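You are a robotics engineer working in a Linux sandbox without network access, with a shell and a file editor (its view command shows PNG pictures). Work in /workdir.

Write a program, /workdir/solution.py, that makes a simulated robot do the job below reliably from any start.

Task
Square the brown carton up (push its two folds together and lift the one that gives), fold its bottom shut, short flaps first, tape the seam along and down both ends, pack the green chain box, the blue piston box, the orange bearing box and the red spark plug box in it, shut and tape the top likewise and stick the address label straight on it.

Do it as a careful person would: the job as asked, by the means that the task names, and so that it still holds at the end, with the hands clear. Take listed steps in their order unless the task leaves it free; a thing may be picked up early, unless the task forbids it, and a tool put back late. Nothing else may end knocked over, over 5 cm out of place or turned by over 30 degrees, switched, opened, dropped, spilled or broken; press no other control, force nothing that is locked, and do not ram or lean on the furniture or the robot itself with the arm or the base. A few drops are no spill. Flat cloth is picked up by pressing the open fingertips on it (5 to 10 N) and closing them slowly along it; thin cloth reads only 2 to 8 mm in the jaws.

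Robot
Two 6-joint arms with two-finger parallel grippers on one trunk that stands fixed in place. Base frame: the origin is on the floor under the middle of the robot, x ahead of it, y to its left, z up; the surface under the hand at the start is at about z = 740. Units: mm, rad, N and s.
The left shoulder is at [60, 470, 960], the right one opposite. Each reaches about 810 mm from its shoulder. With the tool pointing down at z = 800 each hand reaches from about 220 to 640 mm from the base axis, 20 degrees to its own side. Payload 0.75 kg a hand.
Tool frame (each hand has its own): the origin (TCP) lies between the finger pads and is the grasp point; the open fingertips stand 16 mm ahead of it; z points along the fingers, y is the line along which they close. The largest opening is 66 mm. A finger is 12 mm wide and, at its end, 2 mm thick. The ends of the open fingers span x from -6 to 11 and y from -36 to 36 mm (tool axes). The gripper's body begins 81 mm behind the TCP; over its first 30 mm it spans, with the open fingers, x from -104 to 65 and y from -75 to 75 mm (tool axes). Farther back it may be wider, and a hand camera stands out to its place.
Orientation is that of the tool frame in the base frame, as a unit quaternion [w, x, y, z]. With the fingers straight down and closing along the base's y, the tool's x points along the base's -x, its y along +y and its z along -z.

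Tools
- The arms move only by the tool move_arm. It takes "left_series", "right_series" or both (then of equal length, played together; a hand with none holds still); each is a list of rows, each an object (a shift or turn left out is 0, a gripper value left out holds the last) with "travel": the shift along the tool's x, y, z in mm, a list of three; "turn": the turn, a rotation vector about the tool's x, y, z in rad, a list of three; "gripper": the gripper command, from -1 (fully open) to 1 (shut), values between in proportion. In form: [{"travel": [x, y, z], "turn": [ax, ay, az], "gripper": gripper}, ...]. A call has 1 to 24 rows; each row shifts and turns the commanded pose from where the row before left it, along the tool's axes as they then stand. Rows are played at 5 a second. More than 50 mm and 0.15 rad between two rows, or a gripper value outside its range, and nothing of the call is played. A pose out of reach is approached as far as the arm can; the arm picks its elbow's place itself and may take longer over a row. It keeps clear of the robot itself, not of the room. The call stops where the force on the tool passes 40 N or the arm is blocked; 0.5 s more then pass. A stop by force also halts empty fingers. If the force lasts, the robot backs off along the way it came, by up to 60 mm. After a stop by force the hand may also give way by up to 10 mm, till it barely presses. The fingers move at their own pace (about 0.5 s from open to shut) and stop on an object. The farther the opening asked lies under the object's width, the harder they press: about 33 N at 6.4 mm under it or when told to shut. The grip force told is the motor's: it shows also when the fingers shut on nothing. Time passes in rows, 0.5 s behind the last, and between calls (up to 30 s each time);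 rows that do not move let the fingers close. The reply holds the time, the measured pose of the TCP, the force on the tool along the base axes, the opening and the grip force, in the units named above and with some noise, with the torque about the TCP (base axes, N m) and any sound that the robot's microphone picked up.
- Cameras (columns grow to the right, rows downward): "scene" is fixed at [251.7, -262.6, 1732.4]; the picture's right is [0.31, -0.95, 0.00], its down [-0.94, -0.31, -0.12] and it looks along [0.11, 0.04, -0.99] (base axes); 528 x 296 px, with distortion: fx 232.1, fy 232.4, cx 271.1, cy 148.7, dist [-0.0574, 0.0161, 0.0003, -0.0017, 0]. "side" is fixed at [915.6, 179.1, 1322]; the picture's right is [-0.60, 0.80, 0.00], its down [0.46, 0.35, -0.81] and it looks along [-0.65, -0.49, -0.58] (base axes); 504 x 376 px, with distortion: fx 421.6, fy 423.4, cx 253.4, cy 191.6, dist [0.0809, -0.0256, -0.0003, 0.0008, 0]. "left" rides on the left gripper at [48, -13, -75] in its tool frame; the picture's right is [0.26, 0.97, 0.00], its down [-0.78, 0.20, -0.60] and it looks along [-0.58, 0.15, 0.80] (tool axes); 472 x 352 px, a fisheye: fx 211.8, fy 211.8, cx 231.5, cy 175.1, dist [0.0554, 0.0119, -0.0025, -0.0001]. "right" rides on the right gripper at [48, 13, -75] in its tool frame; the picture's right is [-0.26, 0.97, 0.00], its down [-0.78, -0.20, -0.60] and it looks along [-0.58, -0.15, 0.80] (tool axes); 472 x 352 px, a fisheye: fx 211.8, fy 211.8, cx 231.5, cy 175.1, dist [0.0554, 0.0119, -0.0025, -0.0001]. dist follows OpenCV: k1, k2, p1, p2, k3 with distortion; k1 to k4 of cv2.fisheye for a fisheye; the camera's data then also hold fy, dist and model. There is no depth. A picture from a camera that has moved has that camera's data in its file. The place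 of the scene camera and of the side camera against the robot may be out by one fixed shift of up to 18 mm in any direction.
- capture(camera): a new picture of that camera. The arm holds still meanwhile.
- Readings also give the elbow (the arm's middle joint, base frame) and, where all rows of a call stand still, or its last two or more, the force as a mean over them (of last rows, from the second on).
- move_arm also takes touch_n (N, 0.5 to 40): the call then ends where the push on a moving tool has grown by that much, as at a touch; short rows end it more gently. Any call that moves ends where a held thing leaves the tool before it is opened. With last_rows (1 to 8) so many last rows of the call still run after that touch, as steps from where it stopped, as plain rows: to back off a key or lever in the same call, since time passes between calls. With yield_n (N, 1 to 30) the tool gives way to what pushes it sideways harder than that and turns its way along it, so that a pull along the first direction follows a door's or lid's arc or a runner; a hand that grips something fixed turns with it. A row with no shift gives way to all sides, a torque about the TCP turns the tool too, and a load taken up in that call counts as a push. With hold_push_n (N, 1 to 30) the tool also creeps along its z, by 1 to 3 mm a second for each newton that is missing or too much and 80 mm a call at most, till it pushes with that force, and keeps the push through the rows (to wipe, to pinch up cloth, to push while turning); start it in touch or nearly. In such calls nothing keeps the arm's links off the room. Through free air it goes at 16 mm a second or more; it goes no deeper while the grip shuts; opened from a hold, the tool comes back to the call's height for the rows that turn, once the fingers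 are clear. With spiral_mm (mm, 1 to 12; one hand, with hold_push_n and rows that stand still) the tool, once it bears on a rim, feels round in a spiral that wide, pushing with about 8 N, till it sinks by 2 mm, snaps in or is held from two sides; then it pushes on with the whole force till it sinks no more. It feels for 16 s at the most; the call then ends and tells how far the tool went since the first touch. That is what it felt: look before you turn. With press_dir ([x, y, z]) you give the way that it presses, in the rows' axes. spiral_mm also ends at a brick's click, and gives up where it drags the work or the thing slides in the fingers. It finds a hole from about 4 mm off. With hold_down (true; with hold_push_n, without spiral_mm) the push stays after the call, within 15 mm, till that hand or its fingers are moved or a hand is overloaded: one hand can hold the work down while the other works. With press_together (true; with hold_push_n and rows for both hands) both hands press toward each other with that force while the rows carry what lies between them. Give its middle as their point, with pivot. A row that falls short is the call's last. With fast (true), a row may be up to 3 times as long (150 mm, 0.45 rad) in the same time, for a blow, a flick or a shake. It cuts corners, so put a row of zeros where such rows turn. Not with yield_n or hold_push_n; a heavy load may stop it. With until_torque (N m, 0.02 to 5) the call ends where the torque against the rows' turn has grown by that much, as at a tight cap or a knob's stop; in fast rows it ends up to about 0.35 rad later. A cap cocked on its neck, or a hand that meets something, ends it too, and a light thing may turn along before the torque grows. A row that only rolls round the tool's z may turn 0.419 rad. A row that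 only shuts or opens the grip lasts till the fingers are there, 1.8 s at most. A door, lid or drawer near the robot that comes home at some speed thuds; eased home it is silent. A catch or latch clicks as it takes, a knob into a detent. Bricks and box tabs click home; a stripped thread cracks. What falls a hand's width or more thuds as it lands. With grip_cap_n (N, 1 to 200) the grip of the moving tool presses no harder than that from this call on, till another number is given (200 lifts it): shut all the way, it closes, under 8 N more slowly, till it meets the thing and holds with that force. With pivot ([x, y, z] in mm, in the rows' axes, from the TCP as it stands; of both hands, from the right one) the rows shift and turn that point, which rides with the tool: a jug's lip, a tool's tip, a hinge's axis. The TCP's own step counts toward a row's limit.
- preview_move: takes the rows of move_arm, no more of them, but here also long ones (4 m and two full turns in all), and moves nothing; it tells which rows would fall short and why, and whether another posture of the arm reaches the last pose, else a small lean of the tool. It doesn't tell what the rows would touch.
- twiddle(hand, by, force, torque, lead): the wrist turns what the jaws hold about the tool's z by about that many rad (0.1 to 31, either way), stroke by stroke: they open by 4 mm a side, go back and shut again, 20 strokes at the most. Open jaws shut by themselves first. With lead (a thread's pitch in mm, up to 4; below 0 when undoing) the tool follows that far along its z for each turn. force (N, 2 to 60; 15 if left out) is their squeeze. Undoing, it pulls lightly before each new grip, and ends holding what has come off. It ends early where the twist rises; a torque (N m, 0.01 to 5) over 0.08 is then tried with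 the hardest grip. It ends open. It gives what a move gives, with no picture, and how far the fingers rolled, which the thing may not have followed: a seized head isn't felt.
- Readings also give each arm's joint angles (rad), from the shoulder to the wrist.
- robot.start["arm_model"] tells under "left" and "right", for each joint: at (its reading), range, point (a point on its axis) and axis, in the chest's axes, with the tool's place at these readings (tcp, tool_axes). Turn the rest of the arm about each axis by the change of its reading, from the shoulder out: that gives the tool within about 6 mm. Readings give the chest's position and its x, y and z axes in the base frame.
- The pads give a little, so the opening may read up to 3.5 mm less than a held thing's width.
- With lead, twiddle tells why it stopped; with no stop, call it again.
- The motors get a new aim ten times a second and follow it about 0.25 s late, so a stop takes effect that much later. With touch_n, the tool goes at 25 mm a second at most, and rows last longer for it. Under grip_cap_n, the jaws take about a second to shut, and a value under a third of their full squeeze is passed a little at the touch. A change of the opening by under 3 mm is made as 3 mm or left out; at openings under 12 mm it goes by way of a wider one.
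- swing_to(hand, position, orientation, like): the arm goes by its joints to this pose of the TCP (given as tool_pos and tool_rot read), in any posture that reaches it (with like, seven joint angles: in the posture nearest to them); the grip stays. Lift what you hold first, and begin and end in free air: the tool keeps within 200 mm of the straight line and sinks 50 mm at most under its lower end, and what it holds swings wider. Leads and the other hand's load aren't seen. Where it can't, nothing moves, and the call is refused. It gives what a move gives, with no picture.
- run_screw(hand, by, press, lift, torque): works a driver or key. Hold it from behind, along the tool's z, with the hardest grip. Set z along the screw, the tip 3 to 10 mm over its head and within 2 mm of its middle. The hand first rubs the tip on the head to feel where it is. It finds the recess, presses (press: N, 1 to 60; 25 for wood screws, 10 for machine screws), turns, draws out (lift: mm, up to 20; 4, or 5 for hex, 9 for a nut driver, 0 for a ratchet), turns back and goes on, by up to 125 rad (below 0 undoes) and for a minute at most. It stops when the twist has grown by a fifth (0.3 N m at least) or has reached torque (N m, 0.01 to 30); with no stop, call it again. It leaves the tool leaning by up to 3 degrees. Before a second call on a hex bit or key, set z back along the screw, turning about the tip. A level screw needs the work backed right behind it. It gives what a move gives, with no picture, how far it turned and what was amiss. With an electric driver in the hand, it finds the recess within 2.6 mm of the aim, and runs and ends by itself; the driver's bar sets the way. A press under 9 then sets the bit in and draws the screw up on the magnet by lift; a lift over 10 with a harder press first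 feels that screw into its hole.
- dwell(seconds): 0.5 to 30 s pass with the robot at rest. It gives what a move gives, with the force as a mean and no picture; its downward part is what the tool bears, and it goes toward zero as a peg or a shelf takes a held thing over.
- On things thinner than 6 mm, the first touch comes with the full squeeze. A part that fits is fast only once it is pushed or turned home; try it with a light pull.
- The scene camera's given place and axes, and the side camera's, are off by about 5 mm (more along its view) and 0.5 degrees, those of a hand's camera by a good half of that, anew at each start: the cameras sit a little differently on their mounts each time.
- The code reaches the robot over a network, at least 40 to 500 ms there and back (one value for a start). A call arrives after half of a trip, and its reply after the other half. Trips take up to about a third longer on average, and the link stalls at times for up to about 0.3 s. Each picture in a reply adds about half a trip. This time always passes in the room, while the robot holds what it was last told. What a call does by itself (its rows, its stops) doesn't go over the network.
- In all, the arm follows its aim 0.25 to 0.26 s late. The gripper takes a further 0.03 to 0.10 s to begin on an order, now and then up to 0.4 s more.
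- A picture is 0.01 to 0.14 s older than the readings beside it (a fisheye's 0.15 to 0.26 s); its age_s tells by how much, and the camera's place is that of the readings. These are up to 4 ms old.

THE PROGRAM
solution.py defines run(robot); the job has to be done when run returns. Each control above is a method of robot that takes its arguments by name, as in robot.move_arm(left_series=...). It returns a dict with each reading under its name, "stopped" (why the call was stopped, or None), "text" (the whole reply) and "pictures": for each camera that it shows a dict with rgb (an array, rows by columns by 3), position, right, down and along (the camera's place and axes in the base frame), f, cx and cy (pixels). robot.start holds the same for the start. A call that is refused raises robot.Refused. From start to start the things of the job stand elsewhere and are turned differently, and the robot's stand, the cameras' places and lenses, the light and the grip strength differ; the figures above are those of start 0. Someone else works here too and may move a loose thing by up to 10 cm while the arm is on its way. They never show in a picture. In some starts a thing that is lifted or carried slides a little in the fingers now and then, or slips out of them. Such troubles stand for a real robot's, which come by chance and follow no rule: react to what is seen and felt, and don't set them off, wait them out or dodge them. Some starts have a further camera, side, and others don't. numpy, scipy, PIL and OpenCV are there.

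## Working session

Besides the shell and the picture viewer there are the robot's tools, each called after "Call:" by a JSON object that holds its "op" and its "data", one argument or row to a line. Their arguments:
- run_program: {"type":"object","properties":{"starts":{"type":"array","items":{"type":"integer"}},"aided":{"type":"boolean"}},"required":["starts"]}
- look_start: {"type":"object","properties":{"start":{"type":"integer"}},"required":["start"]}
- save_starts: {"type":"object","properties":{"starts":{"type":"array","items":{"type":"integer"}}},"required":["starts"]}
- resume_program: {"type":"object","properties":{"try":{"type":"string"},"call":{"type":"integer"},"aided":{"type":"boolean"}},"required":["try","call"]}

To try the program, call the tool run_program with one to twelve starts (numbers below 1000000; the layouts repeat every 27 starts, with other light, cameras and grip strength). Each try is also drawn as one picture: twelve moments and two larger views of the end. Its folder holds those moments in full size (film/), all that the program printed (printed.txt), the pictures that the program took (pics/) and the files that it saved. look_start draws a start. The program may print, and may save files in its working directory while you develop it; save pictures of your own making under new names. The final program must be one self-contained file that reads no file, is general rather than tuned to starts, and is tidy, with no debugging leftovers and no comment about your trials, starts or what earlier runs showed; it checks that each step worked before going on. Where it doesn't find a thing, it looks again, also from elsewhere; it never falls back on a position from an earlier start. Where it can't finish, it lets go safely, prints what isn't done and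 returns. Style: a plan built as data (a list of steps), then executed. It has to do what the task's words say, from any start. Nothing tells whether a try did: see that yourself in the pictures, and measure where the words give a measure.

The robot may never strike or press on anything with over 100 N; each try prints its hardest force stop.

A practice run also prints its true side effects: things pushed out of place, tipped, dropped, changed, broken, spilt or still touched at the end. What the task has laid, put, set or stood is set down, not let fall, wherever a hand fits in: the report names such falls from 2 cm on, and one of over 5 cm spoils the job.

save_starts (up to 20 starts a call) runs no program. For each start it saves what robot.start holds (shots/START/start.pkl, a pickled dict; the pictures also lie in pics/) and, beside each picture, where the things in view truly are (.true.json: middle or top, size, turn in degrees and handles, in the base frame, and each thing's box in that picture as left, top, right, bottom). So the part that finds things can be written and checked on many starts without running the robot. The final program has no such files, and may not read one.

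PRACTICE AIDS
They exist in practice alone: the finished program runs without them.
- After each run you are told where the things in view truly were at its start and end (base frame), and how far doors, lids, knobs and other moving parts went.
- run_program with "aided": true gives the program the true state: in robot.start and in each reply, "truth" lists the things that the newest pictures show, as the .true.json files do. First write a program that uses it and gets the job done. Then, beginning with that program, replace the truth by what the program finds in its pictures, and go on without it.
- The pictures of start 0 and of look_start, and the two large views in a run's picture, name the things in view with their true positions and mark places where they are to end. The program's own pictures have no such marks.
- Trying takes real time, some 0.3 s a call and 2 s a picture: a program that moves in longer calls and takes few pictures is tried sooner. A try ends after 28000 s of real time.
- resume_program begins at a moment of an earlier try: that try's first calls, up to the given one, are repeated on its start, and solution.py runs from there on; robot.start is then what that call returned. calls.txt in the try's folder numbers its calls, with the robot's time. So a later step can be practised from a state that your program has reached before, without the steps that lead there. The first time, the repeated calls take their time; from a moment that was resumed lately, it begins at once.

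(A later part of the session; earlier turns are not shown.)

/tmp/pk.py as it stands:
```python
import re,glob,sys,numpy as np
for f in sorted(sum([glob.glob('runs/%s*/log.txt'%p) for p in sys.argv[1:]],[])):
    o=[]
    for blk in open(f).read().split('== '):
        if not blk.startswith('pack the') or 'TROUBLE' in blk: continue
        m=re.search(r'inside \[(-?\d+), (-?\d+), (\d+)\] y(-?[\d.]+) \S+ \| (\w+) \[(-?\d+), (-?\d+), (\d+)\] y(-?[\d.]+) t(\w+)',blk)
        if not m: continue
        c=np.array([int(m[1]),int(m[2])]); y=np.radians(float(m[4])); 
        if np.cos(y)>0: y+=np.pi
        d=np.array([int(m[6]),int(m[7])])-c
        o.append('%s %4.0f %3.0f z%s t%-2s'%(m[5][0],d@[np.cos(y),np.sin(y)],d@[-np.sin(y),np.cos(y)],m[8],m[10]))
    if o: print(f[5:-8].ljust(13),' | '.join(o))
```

Call:
{"op": "run_program", "data": {
  "starts": [104,125,128,129,130,132,134,112,115,118],
  "aided": true
}}

```text
start 104: the program ran to its end; ended at 214 s after 122 calls; force stops 0; side effects: none; picture: runs/086_start104/film.png
truly, at the start (base frame, mm): brown carton middle [482.0, -108.0, 742.0], turned -80.0 degrees; green chain box middle [316.0, 71.0, 751.0], turned -82.0 degrees; brown carton inside top [438.0, -116.0, 813.0], turned -80.0 degrees; blue piston box middle [523.0, 81.0, 761.0], turned 95.0 degrees; orange bearing box middle [447.0, 225.0, 750.0], turned -146.0 degrees; red spark plug box middle [367.0, 221.0, 752.0], turned -100.0 degrees; address label middle [600.0, 170.0, 815.0], turned -90.0 degrees; brown carton left bottom flap middle [396.0, -93.0, 748.0], turned to 0.0 degrees (shut 90.0, open 0.0); brown carton front bottom flap middle [397.0, -124.0, 742.0], turned to 0.0 degrees (shut 90.0, open 0.0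); brown carton left wall middle [477.0, -79.0, 748.0], turned to 2.0 degrees (shut 90.0, open 0.0); brown carton back bottom flap middle [422.0, -261.0, 751.0], turned to 0.0 degrees (shut 90.0, open 0.0); brown carton back wall middle [507.0, -246.0, 751.0], turned to 178.0 degrees (shut 90.0, open 0.0); brown carton left top flap middle [558.0, -64.0, 748.0], turned to 0.0 degrees (shut 90.0, open 0.0); brown carton front top flap middle [567.0, -93.0, 742.0], turned to 0.0 degrees (shut 90.0, open 0.0); brown carton back top flap middle [592.0, -231.0, 751.0], turned to 0.0 degrees (shut 90.0, open 0.0); label feeder middle [626.0, 170.0, 777.0], turned -90.0 degrees
truly, at the end (base frame, mm): brown carton middle [478.0, -84.0, 742.0], turned -72.0 degrees; green chain box middle [316.0, 71.0, 751.0], turned -82.0 degrees; brown carton inside top [435.0, -97.0, 813.0], turned -72.0 degrees; blue piston box middle [523.0, 81.0, 761.0], turned 95.0 degrees; orange bearing box middle [447.0, 225.0, 750.0], turned -146.0 degrees; red spark plug box middle [367.0, 221.0, 752.0], turned -100.0 degrees; address label middle [600.0, 170.0, 815.0], turned -90.0 degrees; brown carton back bottom flap middle [438.0, -243.0, 750.0], turned to 0.2 degrees (shut 90.0, open 0.0); white linen tray middle [435.0, 460.0, 760.0], turned -90.0 degrees; brown carton back wall middle [520.0, -217.0, 751.0], turned to 178.0 degrees (shut 90.0, open 0.0); red tape gun middle [489.0, -506.0, 769.0], turned 10.0 degrees; brown carton front bottom flap middle [395.0, -110.0, 742.0], turned to 0.1 degrees (shut 90.0, open 0.0); brown carton left bottom flap middle [390.0, -80.0, 748.0], turned to 0.1 degrees (shut 90.0, open 0.0); brown carton left wall middle [468.0, -55.0, 748.0], turned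 to 2.0 degrees (shut 90.0, open 0.0); brown carton right top flap middle [608.0, -221.0, 744.0], turned to 0.1 degrees (shut 90.0, open 0.0); brown carton back top flap middle [602.0, -191.0, 750.0], turned to 0.2 degrees (shut 90.0, open 0.0)
truly, parts that move: brown carton left bottom flap turns from 90 (shut) to 0 (open) degrees: 0 at the start, 0 to 0.1 on the way, 0.1 at the end; brown carton front bottom flap turns from 90 (shut) to 0 (open) degrees: 0 at the start, 0 to 0.1 on the way, 0.1 at the end; brown carton left wall turns from 90 (shut) to 0 (open) degrees: 2 at the start, 2 to 2 on the way, 2 at the end; brown carton back bottom flap turns from 90 (shut) to 0 (open) degrees: 0 at the start, 0 to 0.2 on the way, 0.2 at the end; brown carton back wall turns from 90 (shut) to 0 (open) degrees: 178 at the start, 178 to 178 on the way, 178 at the end; brown carton left top flap turns from 90 (shut) to 0 (open) degrees: 0 at the start, 0 to 0.1 on the way, 0.1 at the end; brown carton front top flap turns from 90 (shut) to 0 (open) degrees: 0 at the start, 0 to 0.1 on the way, 0 at the end; brown carton back top flap turns from 90 (shut) to 0 (open) degrees: 0 at the start, 0 to 0.2 on the way, 0.2 at the end

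start 125: the program ran to its end; ended at 1168 s after 507 calls; force stops 4, the hardest at 40 N; side effects: none; picture: runs/086_start125/film.png
truly, at the start (base frame, mm): brown carton middle [349.0, -74.0, 742.0], turned -92.0 degrees; green chain box middle [335.0, 183.0, 751.0], turned -88.0 degrees; brown carton inside top [304.0, -72.0, 813.0], turned -92.0 degrees; blue piston box middle [240.0, 221.0, 761.0], turned 134.0 degrees; orange bearing box middle [467.0, 89.0, 750.0], turned 59.0 degrees; red spark plug box middle [412.0, 222.0, 752.0], turned 71.0 degrees; address label middle [543.0, 214.0, 815.0], turned -84.0 degrees; brown carton left wall middle [350.0, -43.0, 748.0], turned to 2.0 degrees (shut 90.0, open 0.0); brown carton left bottom flap middle [268.0, -40.0, 748.0], turned to 0.0 degrees (shut 90.0, open 0.0); brown carton front bottom flap middle [263.0, -70.0, 742.0], turned to 0.0 degrees (shut 90.0, open 0.0); brown carton back wall middle [344.0, -213.0, 751.0], turned to 178.0 degrees (shut 90.0, open 0.0); brown carton left top flap middle [432.0, -46.0, 748.0], turned to 0.0 degrees (shut 90.0, open 0.0); brown carton front top flap middle [435.0, -77.0, 742.0], turned to 0.0 degrees (shut 90.0, open 0.0); brown carton back bottom flap middle [257.0, -210.0, 751.0], turned to 0.0 degrees (shut 90.0, open 0.0); brown carton back top flap middle [430.0, -217.0, 751.0], turned to 0.0 degrees (shut 90.0, open 0.0); label feeder middle [568.0, 217.0, 777.0], turned -84.0 degrees
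truly, at the end (base frame, mm): brown carton middle [377.0, -165.0, 792.0], turned 151.0 degrees; green chain box middle [421.0, -102.0, 798.0], turned -117.0 degrees; blue piston box middle [428.0, -110.0, 767.0], turned -27.0 degrees; orange bearing box middle [372.0, -78.0, 757.0], turned 59.0 degrees; red spark plug box middle [420.0, -103.0, 821.0], turned 63.0 degrees; address label middle [543.0, 214.0, 815.0], turned -84.0 degrees; brown carton front top flap middle [367.0, -183.0, 872.0], turned to -36.4 degrees (shut 90.0, open 0.0); brown carton left top flap middle [469.0, -135.0, 854.0], turned to 66.2 degrees (shut 90.0, open 0.0); red tape gun middle [428.0, -467.0, 769.0], turned 10.0 degrees; brown carton right top flap middle [352.0, -67.0, 840.0], turned to 88.9 degrees (shut 90.0, open 0.0); white linen tray middle [335.0, 510.0, 760.0], turned -90.0 degrees; brown carton left wall middle [498.0, -150.0, 792.0], turned to 87.2 degrees (shut 90.0, open 0.0); brown carton front bottom flap middle [394.0, -134.0, 742.0], turned to 90.0 degrees (shut 90.0, open 0.0); brown carton right wall middle [320.0, -51.0, 792.0], turned to 87.2 degrees (shut 90.0, open 0.0); label feeder middle [568.0, 217.0, 777.0], turned -84.0 degrees; brown carton back top flap middle [452.0, -16.0, 870.0], turned to -40.1 degrees (shut 90.0, open 0.0)
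truly, parts that move: brown carton left wall turns from 90 (shut) to 0 (open) degrees: 2 at the start, 2 to 135 on the way, 87.2 at the end; brown carton left bottom flap turns from 90 (shut) to 0 (open) degrees: 0 at the start, -1 to 153.8 on the way, 89.7 at the end; brown carton front bottom flap turns from 90 (shut) to 0 (open) degrees: 0 at the start, -77.2 to 90.5 on the way, 90 at the end; brown carton back wall turns from 90 (shut) to 0 (open) degrees: 178 at the start, 45 to 178 on the way, 92.8 at the end; brown carton left top flap turns from 90 (shut) to 0 (open) degrees: 0 at the start, -1.4 to 111.5 on the way, 66.2 at the end; brown carton front top flap turns from 90 (shut) to 0 (open) degrees: 0 at the start, -76.6 to 4.1 on the way, -36.4 at the end; brown carton back bottom flap turns from 90 (shut) to 0 (open) degrees: 0 at the start, -81.3 to 90.5 on the way, 90 at the end; brown carton back top flap turns from 90 (shut) to 0 (open) degrees: 0 at the start, -80.2 to 2.3 on the way, -40.1 at the end

start 128: the program ran to its end; ended at 1386 s after 588 calls; force stops 1, the hardest at 40 N; side effects: none; picture: runs/086_start128/film.png
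truly, at the start (base frame, mm): brown carton middle [525.0, -177.0, 742.0], turned -94.0 degrees; green chain box middle [430.0, 156.0, 751.0], turned 2.0 degrees; brown carton inside top [480.0, -174.0, 813.0], turned -94.0 degrees; blue piston box middle [492.0, 70.0, 761.0], turned 114.0 degrees; orange bearing box middle [518.0, 161.0, 750.0], turned 171.0 degrees; red spark plug box middle [372.0, 45.0, 752.0], turned 121.0 degrees; address label middle [654.0, 87.0, 815.0], turned -63.0 degrees; brown carton left bottom flap middle [444.0, -141.0, 748.0], turned to 0.0 degrees (shut 90.0, open 0.0); brown carton front bottom flap middle [438.0, -171.0, 742.0], turned to 0.0 degrees (shut 90.0, open 0.0); brown carton back bottom flap middle [429.0, -311.0, 751.0], turned to 0.0 degrees (shut 90.0, open 0.0); brown carton left wall middle [527.0, -147.0, 748.0], turned to 2.0 degrees (shut 90.0, open 0.0); brown carton back wall middle [515.0, -316.0, 751.0], turned to 178.0 degrees (shut 90.0, open 0.0); brown carton left top flap middle [609.0, -152.0, 748.0], turned to 0.0 degrees (shut 90.0, open 0.0); brown carton front top flap middle [611.0, -182.0, 742.0], turned to 0.0 degrees (shut 90.0, open 0.0); white linen tray middle [485.0, 410.0, 760.0], turned -90.0 degrees
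truly, at the end (base frame, mm): brown carton middle [380.0, -155.0, 792.0], turned 143.0 degrees; address label middle [427.0, -98.0, 845.0], turned -128.0 degrees; brown carton front top flap middle [402.0, -126.0, 843.0], turned to 90.3 degrees (shut 90.0, open 0.0); brown carton left top flap middle [473.0, -136.0, 839.0], turned to 91.0 degrees (shut 90.0, open 0.0); white linen tray middle [485.0, 410.0, 760.0], turned -90.0 degrees; brown carton right top flap middle [368.0, -54.0, 839.0], turned to 90.3 degrees (shut 90.0, open 0.0); brown carton back top flap middle [439.0, -64.0, 843.0], turned to 90.4 degrees (shut 90.0, open 0.0); brown carton right wall middle [339.0, -34.0, 792.0], turned to 87.3 degrees (shut 90.0, open 0.0); brown carton back wall middle [461.0, -35.0, 792.0], turned to 92.7 degrees (shut 90.0, open 0.0); red tape gun middle [557.0, -581.0, 769.0], turned 13.0 degrees
truly, parts that move: brown carton left bottom flap turns from 90 (shut) to 0 (open) degrees: 0 at the start, 0 to 154.2 on the way, 89.7 at the end; brown carton front bottom flap turns from 90 (shut) to 0 (open) degrees: 0 at the start, -75.6 to 90.4 on the way, 90 at the end; brown carton back bottom flap turns from 90 (shut) to 0 (open) degrees: 0 at the start, -84.1 to 90.4 on the way, 90 at the end; brown carton left wall turns from 90 (shut) to 0 (open) degrees: 2 at the start, 2 to 135 on the way, 87.3 at the end; brown carton back wall turns from 90 (shut) to 0 (open) degrees: 178 at the start, 45 to 178 on the way, 92.7 at the end; brown carton left top flap turns from 90 (shut) to 0 (open) degrees: 0 at the start, -1.4 to 160.6 on the way, 91 at the end; brown carton front top flap turns from 90 (shut) to 0 (open) degrees: 0 at the start, -81.6 to 90.4 on the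 way, 90.3 at the end; brown carton back top flap turns from 90 (shut) to 0 (open) degrees: 0 at the start, -77 to 90.4 on the way, 90.4 at the end

start 129: the program ran to its end; ended at 1281 s after 511 calls; force stops 1, the hardest at 40 N; side effects: none; picture: runs/086_start129/film.png
truly, at the start (base frame, mm): brown carton middle [455.0, -130.0, 742.0], turned -90.0 degrees; green chain box middle [401.0, 41.0, 751.0], turned 91.0 degrees; brown carton inside top [410.0, -130.0, 813.0], turned -90.0 degrees; blue piston box middle [482.0, 100.0, 761.0], turned -101.0 degrees; orange bearing box middle [505.0, 195.0, 750.0], turned 14.0 degrees; red spark plug box middle [324.0, 232.0, 752.0], turned -60.0 degrees; address label middle [600.0, 170.0, 815.0], turned -90.0 degrees; brown carton left bottom flap middle [373.0, -100.0, 748.0], turned to 0.0 degrees (shut 90.0, open 0.0); brown carton front bottom flap middle [369.0, -130.0, 742.0], turned to 0.0 degrees (shut 90.0, open 0.0); brown carton back bottom flap middle [369.0, -270.0, 751.0], turned to 0.0 degrees (shut 90.0, open 0.0); brown carton left wall middle [455.0, -100.0, 748.0], turned to 2.0 degrees (shut 90.0, open 0.0); label feeder middle [626.0, 170.0, 777.0], turned -90.0 degrees; brown carton back wall middle [455.0, -270.0, 751.0], turned to 178.0 degrees (shut 90.0, open 0.0); brown carton left top flap middle [537.0, -100.0, 748.0], turned to 0.0 degrees (shut 90.0, open 0.0); brown carton front top flap middle [541.0, -130.0, 742.0], turned to 0.0 degrees (shut 90.0, open 0.0); white linen tray middle [435.0, 460.0, 760.0], turned -90.0 degrees
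truly, at the end (base frame, mm): brown carton middle [326.0, -201.0, 792.0], turned 150.0 degrees; green chain box middle [364.0, -142.0, 798.0], turned 62.0 degrees; red spark plug box middle [363.0, -143.0, 821.0], turned -118.0 degrees; address label middle [360.0, -136.0, 845.0], turned -119.0 degrees; brown carton front top flap middle [344.0, -170.0, 843.0], turned to 90.3 degrees (shut 90.0, open 0.0); brown carton left top flap middle [415.0, -172.0, 838.0], turned to 91.4 degrees (shut 90.0, open 0.0); brown carton right top flap middle [302.0, -103.0, 839.0], turned to 90.2 degrees (shut 90.0, open 0.0); brown carton back top flap middle [374.0, -104.0, 843.0], turned to 90.4 degrees (shut 90.0, open 0.0); brown carton left wall middle [447.0, -188.0, 792.0], turned to 87.2 degrees (shut 90.0, open 0.0); brown carton front bottom flap middle [344.0, -170.0, 742.0], turned to 90.0 degrees (shut 90.0, open 0.0); white linen tray middle [435.0, 460.0, 760.0], turned -90.0 degrees; brown carton right wall middle [271.0, -86.0, 792.0], turned to 87.2 degrees (shut 90.0, open 0.0); brown carton back wall middle [392.0, -73.0, 792.0], turned to 92.8 degrees (shut 90.0, open 0.0); brown carton right bottom flap middle [302.0, -103.0, 745.0], turned to 89.7 degrees (shut 90.0, open 0.0); red tape gun middle [475.0, -514.0, 769.0], turned 11.0 degrees; brown carton back bottom flap middle [374.0, -104.0, 742.0], turned to 90.0 degrees (shut 90.0, open 0.0)
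truly, parts that move: brown carton left bottom flap turns from 90 (shut) to 0 (open) degrees: 0 at the start, -1.3 to 154 on the way, 89.7 at the end; brown carton front bottom flap turns from 90 (shut) to 0 (open) degrees: 0 at the start, -80.6 to 90.4 on the way, 90 at the end; brown carton back bottom flap turns from 90 (shut) to 0 (open) degrees: 0 at the start, -82.8 to 90.4 on the way, 90 at the end; brown carton left wall turns from 90 (shut) to 0 (open) degrees: 2 at the start, 2 to 135 on the way, 87.2 at the end; brown carton back wall turns from 90 (shut) to 0 (open) degrees: 178 at the start, 45 to 178 on the way, 92.8 at the end; brown carton left top flap turns from 90 (shut) to 0 (open) degrees: 0 at the start, -1.4 to 160.3 on the way, 91.4 at the end; brown carton front top flap turns from 90 (shut) to 0 (open) degrees: 0 at the start, -81 to 90.4 on the way, 90.3 at the end; brown carton back top flap turns from 90 (shut) to 0 (open) degrees: 0 at the start, -85.4 to 90.4 on the way, 90.4 at the end

start 130: the program ran to its end; ended at 819 s after 415 calls; force stops 0; side effects: none; picture: runs/086_start130/film.png
truly, at the start (base frame, mm): green chain box middle [348.0, 48.0, 751.0], turned 160.0 degrees; brown carton inside top [488.0, -204.0, 813.0], turned -93.0 degrees; blue piston box middle [324.0, -121.0, 761.0], turned -46.0 degrees; orange bearing box middle [466.0, 146.0, 750.0], turned 2.0 degrees; red spark plug box middle [289.0, 148.0, 752.0], turned 94.0 degrees; address label middle [604.0, 87.0, 815.0], turned -101.0 degrees; brown carton front bottom flap middle [446.0, -202.0, 742.0], turned to 0.0 degrees (shut 90.0, open 0.0); brown carton left bottom flap middle [452.0, -172.0, 748.0], turned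 to 0.0 degrees (shut 90.0, open 0.0); brown carton back bottom flap middle [439.0, -341.0, 751.0], turned to 0.0 degrees (shut 90.0, open 0.0); brown carton left wall middle [534.0, -176.0, 748.0], turned to 2.0 degrees (shut 90.0, open 0.0); brown carton back wall middle [525.0, -346.0, 751.0], turned to 178.0 degrees (shut 90.0, open 0.0); label feeder middle [629.0, 82.0, 777.0], turned -101.0 degrees; white linen tray middle [385.0, 410.0, 760.0], turned -90.0 degrees; brown carton left top flap middle [616.0, -181.0, 748.0], turned to 0.0 degrees (shut 90.0, open 0.0); brown carton front top flap middle [619.0, -211.0, 742.0], turned to 0.0 degrees (shut 90.0, open 0.0); brown carton back top flap middle [611.0, -351.0, 751.0], turned to 0.0 degrees (shut 90.0, open 0.0)
truly, at the end (base frame, mm): brown carton middle [320.0, -322.0, 792.0], turned 150.0 degrees; green chain box middle [348.0, 48.0, 751.0], turned 160.0 degrees; brown carton inside top [356.0, -259.0, 748.0], turned 150.0 degrees; blue piston box middle [267.0, -2.0, 761.0], turned 156.0 degrees; orange bearing box middle [315.0, -236.0, 757.0], turned 61.0 degrees; red spark plug box middle [289.0, 148.0, 752.0], turned 94.0 degrees; address label middle [604.0, 87.0, 815.0], turned -101.0 degrees; brown carton front top flap middle [309.0, -341.0, 871.0], turned to -37.6 degrees (shut 90.0, open 0.0); brown carton left top flap middle [442.0, -308.0, 875.0], turned to -1.2 degrees (shut 90.0, open 0.0); brown carton right top flap middle [263.0, -207.0, 875.0], turned to -1.2 degrees (shut 90.0, open 0.0); brown carton back top flap middle [397.0, -173.0, 870.0], turned to -40.3 degrees (shut 90.0, open 0.0); brown carton left wall middle [441.0, -308.0, 792.0], turned to 87.2 degrees (shut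 90.0, open 0.0); brown carton right wall middle [264.0, -207.0, 792.0], turned to 87.2 degrees (shut 90.0, open 0.0); brown carton back wall middle [385.0, -194.0, 792.0], turned to 92.8 degrees (shut 90.0, open 0.0); brown carton front bottom flap middle [338.0, -291.0, 742.0], turned to 90.2 degrees (shut 90.0, open 0.0); white linen tray middle [385.0, 410.0, 760.0], turned -90.0 degrees
truly, parts that move: brown carton front bottom flap turns from 90 (shut) to 0 (open) degrees: 0 at the start, -77.5 to 90.4 on the way, 90.2 at the end; brown carton left bottom flap turns from 90 (shut) to 0 (open) degrees: 0 at the start, -1.2 to 154.1 on the way, 89.9 at the end; brown carton back bottom flap turns from 90 (shut) to 0 (open) degrees: 0 at the start, -87.4 to 90.4 on the way, 90.1 at the end; brown carton left wall turns from 90 (shut) to 0 (open) degrees: 2 at the start, 2 to 135 on the way, 87.2 at the end; brown carton back wall turns from 90 (shut) to 0 (open) degrees: 178 at the start, 45 to 178 on the way, 92.8 at the end; brown carton left top flap turns from 90 (shut) to 0 (open) degrees: 0 at the start, -1.4 to 0 on the way, -1.2 at the end; brown carton front top flap turns from 90 (shut) to 0 (open) degrees: 0 at the start, -77.7 to 2.9 on the way, -37.6 at the end; brown carton back top flap turns from 90 (shut) to 0 (open) degrees: 0 at the start, -82.3 to 6.5 on the way, -40.3 at the end

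start 132: the program ran to its end; ended at 957 s after 470 calls; force stops 4, the hardest at 40 N; side effects: none; picture: runs/086_start132/film.png
truly, at the start (base frame, mm): brown carton middle [352.0, -146.0, 742.0], turned -78.0 degrees; green chain box middle [399.0, 67.0, 751.0], turned 143.0 degrees; brown carton inside top [308.0, -155.0, 813.0], turned -78.0 degrees; blue piston box middle [547.0, -77.0, 761.0], turned -26.0 degrees; orange bearing box middle [309.0, 189.0, 750.0], turned -138.0 degrees; red spark plug box middle [251.0, 56.0, 752.0], turned 164.0 degrees; address label middle [529.0, 187.0, 815.0], turned -90.0 degrees; brown carton left wall middle [345.0, -116.0, 748.0], turned to 2.0 degrees (shut 90.0, open 0.0); brown carton left bottom flap middle [265.0, -133.0, 748.0], turned to 0.0 degrees (shut 90.0, open 0.0); brown carton front bottom flap middle [267.0, -164.0, 742.0], turned to 0.0 degrees (shut 90.0, open 0.0); brown carton left top flap middle [426.0, -100.0, 748.0], turned to 0.0 degrees (shut 90.0, open 0.0); brown carton front top flap middle [436.0, -128.0, 742.0], turned to 0.0 degrees (shut 90.0, open 0.0); brown carton back wall middle [380.0, -283.0, 751.0], turned to 178.0 degrees (shut 90.0, open 0.0); brown carton back bottom flap middle [296.0, -300.0, 751.0], turned to 0.0 degrees (shut 90.0, open 0.0); label feeder middle [555.0, 187.0, 777.0], turned -90.0 degrees; brown carton back top flap middle [465.0, -265.0, 751.0], turned to 0.0 degrees (shut 90.0, open 0.0)
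truly, at the end (base frame, mm): brown carton middle [372.0, -165.0, 792.0], turned 151.0 degrees; green chain box middle [416.0, -104.0, 798.0], turned 61.0 degrees; blue piston box middle [420.0, -109.0, 767.0], turned -27.0 degrees; orange bearing box middle [366.0, -80.0, 757.0], turned -120.0 degrees; red spark plug box middle [412.0, -105.0, 821.0], turned 63.0 degrees; address label middle [529.0, 187.0, 815.0], turned -90.0 degrees; brown carton front top flap middle [361.0, -184.0, 871.0], turned to -37.8 degrees (shut 90.0, open 0.0); brown carton left top flap middle [464.0, -136.0, 854.0], turned to 65.9 degrees (shut 90.0, open 0.0); white linen tray middle [335.0, 460.0, 760.0], turned -90.0 degrees; red tape gun middle [436.0, -467.0, 769.0], turned 32.0 degrees; brown carton right top flap middle [347.0, -67.0, 841.0], turned to 86.6 degrees (shut 90.0, open 0.0); brown carton left wall middle [493.0, -150.0, 792.0], turned to 87.2 degrees (shut 90.0, open 0.0); brown carton front bottom flap middle [389.0, -134.0, 742.0], turned to 90.0 degrees (shut 90.0, open 0.0); brown carton right wall middle [315.0, -51.0, 792.0], turned to 87.2 degrees (shut 90.0, open 0.0); brown carton back top flap middle [447.0, -17.0, 871.0], turned to -38.0 degrees (shut 90.0, open 0.0); brown carton left bottom flap middle [461.0, -134.0, 745.0], turned to 89.7 degrees (shut 90.0, open 0.0)
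truly, parts that move: brown carton left wall turns from 90 (shut) to 0 (open) degrees: 2 at the start, 2 to 135 on the way, 87.2 at the end; brown carton left bottom flap turns from 90 (shut) to 0 (open) degrees: 0 at the start, -0.1 to 154.7 on the way, 89.7 at the end; brown carton front bottom flap turns from 90 (shut) to 0 (open) degrees: 0 at the start, -79.2 to 90.3 on the way, 90 at the end; brown carton left top flap turns from 90 (shut) to 0 (open) degrees: 0 at the start, -2 to 111.6 on the way, 65.9 at the end; brown carton front top flap turns from 90 (shut) to 0 (open) degrees: 0 at the start, -78.9 to 3 on the way, -37.8 at the end; brown carton back wall turns from 90 (shut) to 0 (open) degrees: 178 at the start, 45 to 178 on the way, 92.8 at the end; brown carton back bottom flap turns from 90 (shut) to 0 (open) degrees: 0 at the start, -77.7 to 90.3 on the way, 90 at the end; brown carton back top flap turns from 90 (shut) to 0 (open) degrees: 0 at the start, -78.6 to 4.3 on the way, -38 at the end

start 134: the program ran to its end; ended at 1404 s after 667 calls; force stops 3, the hardest at 40 N; side effects: none; picture: runs/086_start134/film.png
truly, at the start (base frame, mm): brown carton middle [409.0, -66.0, 742.0], turned -95.0 degrees; green chain box middle [253.0, 127.0, 751.0], turned 101.0 degrees; brown carton inside top [365.0, -62.0, 813.0], turned -95.0 degrees; blue piston box middle [457.0, 97.0, 761.0], turned -11.0 degrees; orange bearing box middle [370.0, 108.0, 750.0], turned -134.0 degrees; red spark plug box middle [354.0, 262.0, 752.0], turned -1.0 degrees; address label middle [537.0, 254.0, 815.0], turned -119.0 degrees; brown carton left bottom flap middle [330.0, -28.0, 748.0], turned to 0.0 degrees (shut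 90.0, open 0.0); brown carton front bottom flap middle [323.0, -58.0, 742.0], turned to 0.0 degrees (shut 90.0, open 0.0); brown carton back bottom flap middle [311.0, -197.0, 751.0], turned to 0.0 degrees (shut 90.0, open 0.0); brown carton left wall middle [412.0, -36.0, 748.0], turned to 2.0 degrees (shut 90.0, open 0.0); label feeder middle [560.0, 241.0, 777.0], turned -119.0 degrees; brown carton back wall middle [397.0, -205.0, 751.0], turned to 178.0 degrees (shut 90.0, open 0.0); brown carton left top flap middle [494.0, -43.0, 748.0], turned to 0.0 degrees (shut 90.0, open 0.0); brown carton front top flap middle [495.0, -73.0, 742.0], turned to 0.0 degrees (shut 90.0, open 0.0); brown carton back top flap middle [483.0, -213.0, 751.0], turned to 0.0 degrees (shut 90.0, open 0.0)
truly, at the end (base frame, mm): brown carton middle [355.0, -171.0, 792.0], turned 150.0 degrees; red spark plug box middle [397.0, -108.0, 821.0], turned 62.0 degrees; address label middle [388.0, -106.0, 845.0], turned -119.0 degrees; brown carton front top flap middle [372.0, -140.0, 843.0], turned to 90.3 degrees (shut 90.0, open 0.0); brown carton left top flap middle [445.0, -142.0, 839.0], turned to 90.2 degrees (shut 90.0, open 0.0); brown carton right top flap middle [331.0, -73.0, 839.0], turned to 90.9 degrees (shut 90.0, open 0.0); brown carton back top flap middle [403.0, -75.0, 843.0], turned to 90.3 degrees (shut 90.0, open 0.0); red tape gun middle [434.0, -465.0, 769.0], turned 4.0 degrees; white linen tray middle [335.0, 510.0, 760.0], turned -90.0 degrees; brown carton left wall middle [476.0, -158.0, 792.0], turned to 87.5 degrees (shut 90.0, open 0.0); label feeder middle [560.0, 241.0, 777.0], turned -119.0 degrees; brown carton right wall middle [300.0, -56.0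, 792.0], turned to 87.5 degrees (shut 90.0, open 0.0); brown carton left bottom flap middle [445.0, -142.0, 745.0], turned to 89.7 degrees (shut 90.0, open 0.0); brown carton back wall middle [421.0, -44.0, 792.0], turned to 92.5 degrees (shut 90.0, open 0.0)
truly, parts that move: brown carton left bottom flap turns from 90 (shut) to 0 (open) degrees: 0 at the start, -0.9 to 153.6 on the way, 89.7 at the end; brown carton front bottom flap turns from 90 (shut) to 0 (open) degrees: 0 at the start, -77.1 to 90.4 on the way, 90 at the end; brown carton back bottom flap turns from 90 (shut) to 0 (open) degrees: 0 at the start, -87.9 to 90.4 on the way, 90 at the end; brown carton left wall turns from 90 (shut) to 0 (open) degrees: 2 at the start, 2 to 135 on the way, 87.5 at the end; brown carton back wall turns from 90 (shut) to 0 (open) degrees: 178 at the start, 45 to 178 on the way, 92.5 at the end; brown carton left top flap turns from 90 (shut) to 0 (open) degrees: 0 at the start, -1.4 to 160.3 on the way, 90.2 at the end; brown carton front top flap turns from 90 (shut) to 0 (open) degrees: 0 at the start, -77.8 to 90.4 on the way, 90.3 at the end; brown carton back top flap turns from 90 (shut) to 0 (open) degrees: 0 at the start, -81.4 to 90.4 on the way, 90.3 at the end

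start 112: the program ran to its end; ended at 1459 s after 679 calls; force stops 3, the hardest at 40 N; side effects: none; picture: runs/086_start112/film.png
truly, at the start (base frame, mm): green chain box middle [344.0, 140.0, 751.0], turned 165.0 degrees; brown carton inside top [349.0, -152.0, 813.0], turned 1.0 degrees; blue piston box middle [469.0, 92.0, 761.0], turned 14.0 degrees; orange bearing box middle [475.0, 178.0, 750.0], turned -49.0 degrees; red spark plug box middle [280.0, 237.0, 752.0], turned 172.0 degrees; address label middle [594.0, 176.0, 815.0], turned -82.0 degrees; brown carton left wall middle [317.0, -108.0, 748.0], turned to 2.0 degrees (shut 90.0, open 0.0); brown carton left bottom flap middle [319.0, -190.0, 748.0], turned to 0.0 degrees (shut 90.0, open 0.0); brown carton left top flap middle [315.0, -25.0, 748.0], turned to 0.0 degrees (shut 90.0, open 0.0); brown carton front bottom flap middle [349.0, -193.0, 742.0], turned to 0.0 degrees (shut 90.0, open 0.0); brown carton front top flap middle [345.0, -21.0, 742.0], turned to 0.0 degrees (shut 90.0, open 0.0); brown carton back wall middle [487.0, -104.0, 751.0], turned to 178.0 degrees (shut 90.0, open 0.0); brown carton back bottom flap middle [489.0, -190.0, 751.0], turned to 0.0 degrees (shut 90.0, open 0.0); brown carton back top flap middle [485.0, -18.0, 751.0], turned to 0.0 degrees (shut 90.0, open 0.0); brown carton right wall middle [518.0, -103.0, 744.0], turned to 2.0 degrees (shut 90.0, open 0.0); brown carton right bottom flap middle [519.0, -186.0, 744.0], turned to -0.0 degrees (shut 90.0, open 0.0)
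truly, at the end (base frame, mm): brown carton middle [353.0, -170.0, 792.0], turned 151.0 degrees; green chain box middle [395.0, -107.0, 798.0], turned 65.0 degrees; red spark plug box middle [394.0, -106.0, 821.0], turned -116.0 degrees; address label middle [391.0, -109.0, 845.0], turned -119.0 degrees; brown carton front top flap middle [370.0, -139.0, 843.0], turned to 90.3 degrees (shut 90.0, open 0.0); brown carton left top flap middle [442.0, -139.0, 839.0], turned to 90.2 degrees (shut 90.0, open 0.0); brown carton right top flap middle [328.0, -72.0, 839.0], turned to 90.9 degrees (shut 90.0, open 0.0); white linen tray middle [385.0, 460.0, 760.0], turned -90.0 degrees; brown carton back top flap middle [399.0, -72.0, 843.0], turned to 90.4 degrees (shut 90.0, open 0.0); brown carton left wall middle [474.0, -154.0, 792.0], turned to 87.2 degrees (shut 90.0, open 0.0); brown carton right wall middle [296.0, -56.0, 792.0], turned to 87.2 degrees (shut 90.0, open 0.0); brown carton right bottom flap middle [328.0, -72.0, 745.0], turned to 89.7 degrees (shut 90.0, open 0.0); brown carton back wall middle [417.0, -41.0, 792.0], turned to 92.8 degrees (shut 90.0, open 0.0); red tape gun middle [472.0, -556.0, 769.0], turned 0.0 degrees; label feeder middle [620.0, 180.0, 777.0], turned -82.0 degrees
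truly, parts that move: brown carton left wall turns from 90 (shut) to 0 (open) degrees: 2 at the start, 2 to 135 on the way, 87.2 at the end; brown carton left bottom flap turns from 90 (shut) to 0 (open) degrees: 0 at the start, -1.8 to 154.1 on the way, 89.7 at the end; brown carton left top flap turns from 90 (shut) to 0 (open) degrees: 0 at the start, -1.3 to 160.6 on the way, 90.2 at the end; brown carton front bottom flap turns from 90 (shut) to 0 (open) degrees: 0 at the start, -78.9 to 90.4 on the way, 90 at the end; brown carton front top flap turns from 90 (shut) to 0 (open) degrees: 0 at the start, -77.7 to 90.4 on the way, 90.3 at the end; brown carton back wall turns from 90 (shut) to 0 (open) degrees: 178 at the start, 45 to 178 on the way, 92.8 at the end; brown carton back bottom flap turns from 90 (shut) to 0 (open) degrees: 0 at the start, -77.3 to 90.4 on the way, 90 at the end; brown carton back top flap turns from 90 (shut) to 0 (open) degrees: 0 at the start, -78.4 to 90.4 on the way, 90.4 at the end

start 115: the program ran to its end; ended at 1181 s after 500 calls; force stops 0; side effects: none; picture: runs/086_start115/film.png
truly, at the start (base frame, mm): brown carton middle [353.0, -1.0, 742.0], turned -95.0 degrees; green chain box middle [433.0, 190.0, 751.0], turned 147.0 degrees; brown carton inside top [309.0, 3.0, 813.0], turned -95.0 degrees; blue piston box middle [555.0, 126.0, 761.0], turned 178.0 degrees; orange bearing box middle [551.0, -33.0, 750.0], turned 180.0 degrees; red spark plug box middle [296.0, 289.0, 752.0], turned -4.0 degrees; address label middle [571.0, 251.0, 815.0], turned -86.0 degrees; brown carton front bottom flap middle [267.0, 6.0, 742.0], turned to 0.0 degrees (shut 90.0, open 0.0); brown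 carton left bottom flap middle [274.0, 36.0, 748.0], turned to 0.0 degrees (shut 90.0, open 0.0); brown carton back bottom flap middle [254.0, -133.0, 751.0], turned to 0.0 degrees (shut 90.0, open 0.0); brown carton left wall middle [356.0, 29.0, 748.0], turned to 2.0 degrees (shut 90.0, open 0.0); brown carton back wall middle [340.0, -141.0, 751.0], turned to 178.0 degrees (shut 90.0, open 0.0); brown carton front top flap middle [439.0, -9.0, 742.0], turned to 0.0 degrees (shut 90.0, open 0.0); brown carton left top flap middle [438.0, 21.0, 748.0], turned to 0.0 degrees (shut 90.0, open 0.0); brown carton back top flap middle [426.0, -148.0, 751.0], turned to 0.0 degrees (shut 90.0, open 0.0); white linen tray middle [385.0, 510.0, 760.0], turned -90.0 degrees
truly, at the end (base frame, mm): brown carton middle [355.0, -171.0, 792.0], turned 149.0 degrees; green chain box middle [391.0, -112.0, 798.0], turned 58.0 degrees; brown carton inside top [392.0, -110.0, 748.0], turned 149.0 degrees; blue piston box middle [402.0, -116.0, 767.0], turned -121.0 degrees; orange bearing box middle [346.0, -79.0, 757.0], turned 60.0 degrees; red spark plug box middle [391.0, -111.0, 821.0], turned -121.0 degrees; address label middle [393.0, -108.0, 845.0], turned -120.0 degrees; brown carton front top flap middle [374.0, -141.0, 843.0], turned to 90.3 degrees (shut 90.0, open 0.0); brown carton left top flap middle [446.0, -143.0, 838.0], turned to 91.2 degrees (shut 90.0, open 0.0); brown carton right top flap middle [334.0, -73.0, 839.0], turned to 90.0 degrees (shut 90.0, open 0.0); brown carton back top flap middle [405.0, -75.0, 843.0], turned to 90.3 degrees (shut 90.0, open 0.0); brown carton left wall middle [477.0, -160.0, 792.0], turned to 87.3 degrees (shut 90.0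, open 0.0); red tape gun middle [454.0, -481.0, 769.0], turned 15.0 degrees; white linen tray middle [385.0, 510.0, 760.0], turned -90.0 degrees; brown carton front bottom flap middle [374.0, -141.0, 742.0], turned to 90.0 degrees (shut 90.0, open 0.0); brown carton right wall middle [302.0, -56.0, 792.0], turned to 87.3 degrees (shut 90.0, open 0.0)
truly, parts that move: brown carton front bottom flap turns from 90 (shut) to 0 (open) degrees: 0 at the start, -77.9 to 90.4 on the way, 90 at the end; brown carton left bottom flap turns from 90 (shut) to 0 (open) degrees: 0 at the start, -0.3 to 154.4 on the way, 89.7 at the end; brown carton back bottom flap turns from 90 (shut) to 0 (open) degrees: 0 at the start, -81 to 90.4 on the way, 90 at the end; brown carton left wall turns from 90 (shut) to 0 (open) degrees: 2 at the start, 2 to 135 on the way, 87.3 at the end; brown carton back wall turns from 90 (shut) to 0 (open) degrees: 178 at the start, 45 to 178 on the way, 92.7 at the end; brown carton front top flap turns from 90 (shut) to 0 (open) degrees: 0 at the start, -81.2 to 90.4 on the way, 90.3 at the end; brown carton left top flap turns from 90 (shut) to 0 (open) degrees: 0 at the start, -1.4 to 160.4 on the way, 91.2 at the end; brown carton back top flap turns from 90 (shut) to 0 (open) degrees: 0 at the start, -78.4 to 90.4 on the way, 90.3 at the end

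start 118: the program ran to its end; ended at 1311 s after 648 calls; force stops 3, the hardest at 40 N; side effects: none; picture: runs/086_start118/film.png
truly, at the start (base frame, mm): brown carton middle [476.0, -172.0, 742.0], turned -59.0 degrees; green chain box middle [421.0, 34.0, 751.0], turned 19.0 degrees; brown carton inside top [438.0, -195.0, 813.0], turned -59.0 degrees; blue piston box middle [419.0, 136.0, 761.0], turned 33.0 degrees; orange bearing box middle [416.0, 222.0, 750.0], turned -107.0 degrees; red spark plug box middle [576.0, 35.0, 752.0], turned 40.0 degrees; address label middle [570.0, 171.0, 815.0], turned -76.0 degrees; brown carton left bottom flap middle [390.0, -188.0, 748.0], turned to 0.0 degrees (shut 90.0, open 0.0); brown carton front bottom flap middle [402.0, -216.0, 742.0], turned to 0.0 degrees (shut 90.0, open 0.0); brown carton left wall middle [460.0, -146.0, 748.0], turned to 2.0 degrees (shut 90.0, open 0.0); brown carton back bottom flap middle [474.0, -336.0, 751.0], turned to 0.0 degrees (shut 90.0, open 0.0); brown carton left top flap middle [531.0, -103.0, 748.0], turned to 0.0 degrees (shut 90.0, open 0.0); brown carton front top flap middle [550.0, -127.0, 742.0], turned to 0.0 degrees (shut 90.0, open 0.0); brown carton back wall middle [548.0, -292.0, 751.0], turned to 178.0 degrees (shut 90.0, open 0.0); brown carton back top flap middle [622.0, -247.0, 751.0], turned to 0.0 degrees (shut 90.0, open 0.0); red tape gun middle [534.0, -491.0, 769.0], turned 11.0 degrees
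truly, at the end (base frame, mm): brown carton middle [337.0, -187.0, 792.0], turned 149.0 degrees; green chain box middle [380.0, -128.0, 798.0], turned -120.0 degrees; blue piston box middle [388.0, -133.0, 767.0], turned 151.0 degrees; orange bearing box middle [334.0, -100.0, 757.0], turned -122.0 degrees; red spark plug box middle [375.0, -128.0, 821.0], turned -118.0 degrees; address label middle [375.0, -123.0, 845.0], turned -121.0 degrees; brown carton front top flap middle [356.0, -157.0, 843.0], turned to 90.3 degrees (shut 90.0, open 0.0); brown carton left top flap middle [428.0, -160.0, 839.0], turned to 90.1 degrees (shut 90.0, open 0.0); brown carton right top flap middle [316.0, -89.0, 839.0], turned to 90.6 degrees (shut 90.0, open 0.0); brown carton back top flap middle [388.0, -92.0, 843.0], turned to 90.3 degrees (shut 90.0, open 0.0); brown carton left wall middle [459.0, -177.0, 792.0], turned to 87.3 degrees (shut 90.0, open 0.0); white linen tray middle [435.0, 460.0, 760.0], turned -90.0 degrees; brown carton front bottom flap middle [356.0, -157.0, 742.0], turned to 90.0 degrees (shut 90.0, open 0.0); brown carton right wall middle [285.0, -72.0, 792.0], turned to 87.3 degrees (shut 90.0, open 0.0); brown carton back wall middle [406.0, -61.0, 792.0], turned to 92.7 degrees (shut 90.0, open 0.0); red tape gun middle [534.0, -497.0, 769.0], turned 11.0 degrees
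truly, parts that move: brown carton left bottom flap turns from 90 (shut) to 0 (open) degrees: 0 at the start, -0.4 to 154.1 on the way, 89.7 at the end; brown carton front bottom flap turns from 90 (shut) to 0 (open) degrees: 0 at the start, -77.7 to 90.3 on the way, 90 at the end; brown carton left wall turns from 90 (shut) to 0 (open) degrees: 2 at the start, 2 to 135 on the way, 87.3 at the end; brown carton back bottom flap turns from 90 (shut) to 0 (open) degrees: 0 at the start, -84.5 to 90.3 on the way, 90 at the end; brown carton left top flap turns from 90 (shut) to 0 (open) degrees: 0 at the start, -1.4 to 160.8 on the way, 90.1 at the end; brown carton front top flap turns from 90 (shut) to 0 (open) degrees: 0 at the start, -78.5 to 90.4 on the way, 90.3 at the end; brown carton back wall turns from 90 (shut) to 0 (open) degrees: 178 at the start, 45 to 178 on the way, 92.7 at the end; brown carton back top flap turns from 90 (shut) to 0 (open) degrees: 0 at the start, -82.5 to 90.4 on the way, 90.3 at the end
```

```bash
cd /workdir; dev/sum 086; python /tmp/pk.py 086; grep Mem /tmp/mem.log | awk '{print $3}' | sort -n | tail -1; for d in runs/086*; do echo $d $(grep -h "Not done" $d/log.txt $d/printed.txt | cut -c1-100); done
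```

```text
086_start104 (L23) end #120 213s take the hands clear (7 min) | k []
  #44 92s [square the carton up (4 mi] !! ('a move ended early (stopped in row 10 (right hand): the arm was blocked (hand on something outside); the commanded pose is no
  #68 133s [square the carton up (5 mi] !! ('the carton rose without opening') 
  #88 167s [square the carton up (6 mi] !! ('a move ended early (stopped in row 11 (right hand): the arm was blocked (hand on something outside); the commanded pose is no
  #110 200s [square the carton up (7 mi] !! ('a move ended early (stopped in row 1 (right hand): the arm was blocked (hand on something outside); the commanded pose is now
086_start112 (L4) end #677 1457s take the hands clear (38 min) | k [0.057, 0.06, 0.135]
  #65 160s [bring the flat carton with] !! ('the carton did not come to lie within reach') 
  #94 219s [square the carton up (6 mi] !! ('the carton is not to be seen as it should be') 
  #116 257s [square the carton up (7 mi] !! ('the fingertips slid over a fold') 
   cover 7999999999999964 79999999999999999999999999999 9999999999999982
  #422 920s [pack the red spark plug bo] !! ('the hand did not get the red spark plug box by its sides') 
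  #476 1029s [fold the top short flaps (] !! ('a move ended early (stopped in row 21 (right hand): the force on the tool passed its limit at 40 N (the readings are from aft
  #505 1089s [fold the top short flaps (] !! ('a move ended early (stopped in row 21 (right hand): the force on the tool passed its limit at 40 N (the readings are from aft
  #525 1130s [fold the top short flaps (] !! ('a move ended early (stopped in row 21 (right hand): the force on the tool passed its limit at 40 N (the readings are from aft
   cover 9999999999999640 49999999999999999999999999999 9999999999999999
086_start115 (L7) end #498 1179s take the hands clear (32 min) | k [0.119, 0.141, 0.156]
   cover 0000014999999997 37999999999999999999999999999 9999999999999950
  #232 585s [pack the orange bearing bo] !! ('the hand did not get the orange bearing box by its sides') 
   cover 9999999999999965 99999999999999999999999999999 9999999999999999
086_start118 (L10) end #646 1310s take the hands clear (37 min) | k [0.065, 0.066, 0.129]
  #54 127s [square the carton up (4 mi] !! ('the carton is not to be seen as it should be') 
  #75 161s [square the carton up (6 mi] !! ('the fingertips slid over a fold') 
   cover 0000027999999974 79999999999999999999999999999 9999999999999950
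  #315 674s [pack the blue piston box (] !! ('the hand did not get the blue piston box by its sides') 
  #332 703s [pack the blue piston box (] !! ('the blue piston box has come to lie out of reach') 
  #439 896s [fold the top short flaps (] !! ('a move ended early (stopped in row 21 (right hand): the force on the tool passed its limit at 40 N (the readings are from aft
  #468 953s [fold the top short flaps (] !! ('a move ended early (stopped in row 21 (right hand): the force on the tool passed its limit at 40 N (the readings are from aft
  #497 1009s [fold the top short flaps (] !! ('a move ended early (stopped in row 21 (right hand): the force on the tool passed its limit at 40 N (the readings are from aft
   cover 9999999999999944 99999999999999999999999999999 9999999999999998
086_start125 (L17) end #505 1166s take the hands clear (31 min) | k [0.058, 0.074, 0.139]
  #63 158s [square the carton up (5 mi] !! ('the carton is not to be seen as it should be') 
  #92 224s [square the carton up (7 mi] !! ('the fingertips slid over a fold') 
   cover 0000038999999974 29999999999999999999999999999 9999999999999960
  #422 984s [fold the top short flaps (] !! ('a move ended early (stopped in row 21 (right hand): the force on the tool passed its limit at 40 N (the readings are from aft
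  #442 1028s [fold the top short flaps (] !! ('a move ended early (stopped in row 21 (right hand): the force on the tool passed its limit at 40 N (the readings are from aft
  #471 1091s [fold the top short flaps (] !! ('a move ended early (stopped in row 21 (right hand): the force on the tool passed its limit at 40 N (the readings are from aft
  #491 1136s [fold the top short flaps (] !! ('a move ended early (stopped in row 21 (right hand): the force on the tool passed its limit at 40 N (the readings are from aft
086_start128 (L20) end #586 1384s take the hands clear (36 min) | k [0.152, 0.156, 0.161]
   cover 0000049999999974 79999999999999999999999999999 9999999999999950
  #362 855s [fold the top short flaps (] !! ('a move ended early (stopped in row 21 (right hand): the force on the tool passed its limit at 40 N (the readings are from aft
   cover 9999999999999997 59999999999999999999999999999 9999999999999999
  #497 1177s [stick the address label on] !! ('the left arm cannot follow its way') 
  #533 1261s [stick the address label on] !! ('the left arm cannot follow its way') 
086_start129 (L21) end #509 1278s take the hands clear (38 min) | k [0.129, 0.165, 0.167]
   cover 2699999999999996 99999999999999999999999999999 9999999999999940
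  #360 921s [fold the top short flaps (] !! ('a move ended early (stopped in row 20 (right hand): the force on the tool passed its limit at 40 N (the readings are from aft
   cover 9999999999999995 99999999999999999999999999999 9999999999999999
086_start130 (L22) end #413 818s take the hands clear (24 min) | k [0.052, 0.068, 0.145]
  #83 201s [square the carton up (6 mi] !! ('the carton is not to be seen as it should be') 
  #113 253s [square the carton up (8 mi] !! ('the fingertips slid over a fold') 
   cover 0000015999999999 39999999999999999999999999997 9999999999999700
  #315 662s [pack the orange bearing bo] !! ('the hand did not get the orange bearing box by its sides') 
  #363 750s [pack the blue piston box (] !! ('there is no place for the blue piston box') 
  #377 767s [pack the blue piston box (] !! ('there is no place for the blue piston box') 
  #389 783s [pack the blue piston box (] !! ('there is no place for the blue piston box') 
  #401 800s [pack the blue piston box (] !! ('there is no place for the blue piston box') 
086_start132 (L24) end #468 955s take the hands clear (28 min) | k [0.165, 0.171, 0.172]
  #64 155s [stand it on its top flaps ] !! ('a move ended early (out of reach)') 
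  #76 174s [stand it on its top flaps ] !! ('a move ended early (out of reach)') 
  #88 194s [stand it on its top flaps ] !! ('a move ended early (out of reach)') 
   cover 5999999999999995 99999999999999999999999999999 9999999999999980
  #383 792s [fold the top short flaps (] !! ('a move ended early (stopped in row 20 (right hand): the force on the tool passed its limit at 40 N (the readings are from aft
  #404 831s [fold the top short flaps (] !! ('a move ended early (stopped in row 20 (right hand): the force on the tool passed its limit at 40 N (the readings are from aft
  #433 886s [fold the top short flaps (] !! ('a move ended early (stopped in row 21 (right hand): the force on the tool passed its limit at 40 N (the readings are from aft
  #453 928s [fold the top short flaps (] !! ('a move ended early (stopped in row 21 (right hand): the force on the tool passed its limit at 40 N (the readings are from aft
086_start134 (L26) end #665 1402s take the hands clear (38 min) | k [0.07, 0.07, 0.139]
  #71 161s [square the carton up (5 mi] !! ('the carton is not to be seen as it should be') 
  #100 215s [square the carton up (7 mi] !! ('the fingertips slid over a fold') 
   cover 2699999999999996 89999999999999999999999999999 9999999999999940
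  #364 785s [pack the green chain box (] !! ('a move ended early (out of reach)') 
  #453 956s [fold the top short flaps (] !! ('a move ended early (stopped in row 21 (right hand): the force on the tool passed its limit at 40 N (the readings are from aft
  #482 1014s [fold the top short flaps (] !! ('a move ended early (stopped in row 21 (right hand): the force on the tool passed its limit at 40 N (the readings are from aft
  #511 1072s [fold the top short flaps (] !! ('a move ended early (stopped in row 21 (right hand): the force on the tool passed its limit at 40 N (the readings are from aft
   cover 9999999999999995 89999999999999999999999999999 9999999999999999
086_start112  o   46   1 z757 t0  | b  -16  -1 z767 t5  | g  -11  -3 z799 t5  | r  -11  -3 z822 t5 
086_start115  o   55  -2 z757 t0  | b  -16   1 z767 t5  | g   -5   3 z798 t5  | r   -5   2 z821 t5 
086_start118  o   48  -1 z757 t0  | b  -18   1 z767 t6 
086_start125  o   46  -2 z757 t0  | b  -20   1 z768 t6  | g  -12  -3 z799 t6  | r  -14  -2 z822 t6 
086_start128  o   47   1 z757 t0  | b  -17   1 z767 t5  | g   -9  -5 z799 t6  | r  -10  -1 z822 t6 
086_start129  o   47   1 z757 t0  | b  -14   1 z767 t5  | g   -9  -1 z799 t5  | r   -9  -1 z822 t5 
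086_start130  o   47   1 z757 t0 
086_start132  o   46   0 z757 t0  | b  -17   1 z767 t5  | g  -11  -4 z799 t5  | r  -11  -0 z822 t5 
086_start134  o   47  -3 z757 t0  | b  -23  -2 z768 t7  | r  -12  -3 z822 t7 
2039
runs/086_start104
runs/086_start112
runs/086_start115
runs/086_start118
runs/086_start125
runs/086_start128
runs/086_start129
runs/086_start130
runs/086_start132
runs/086_start134
```

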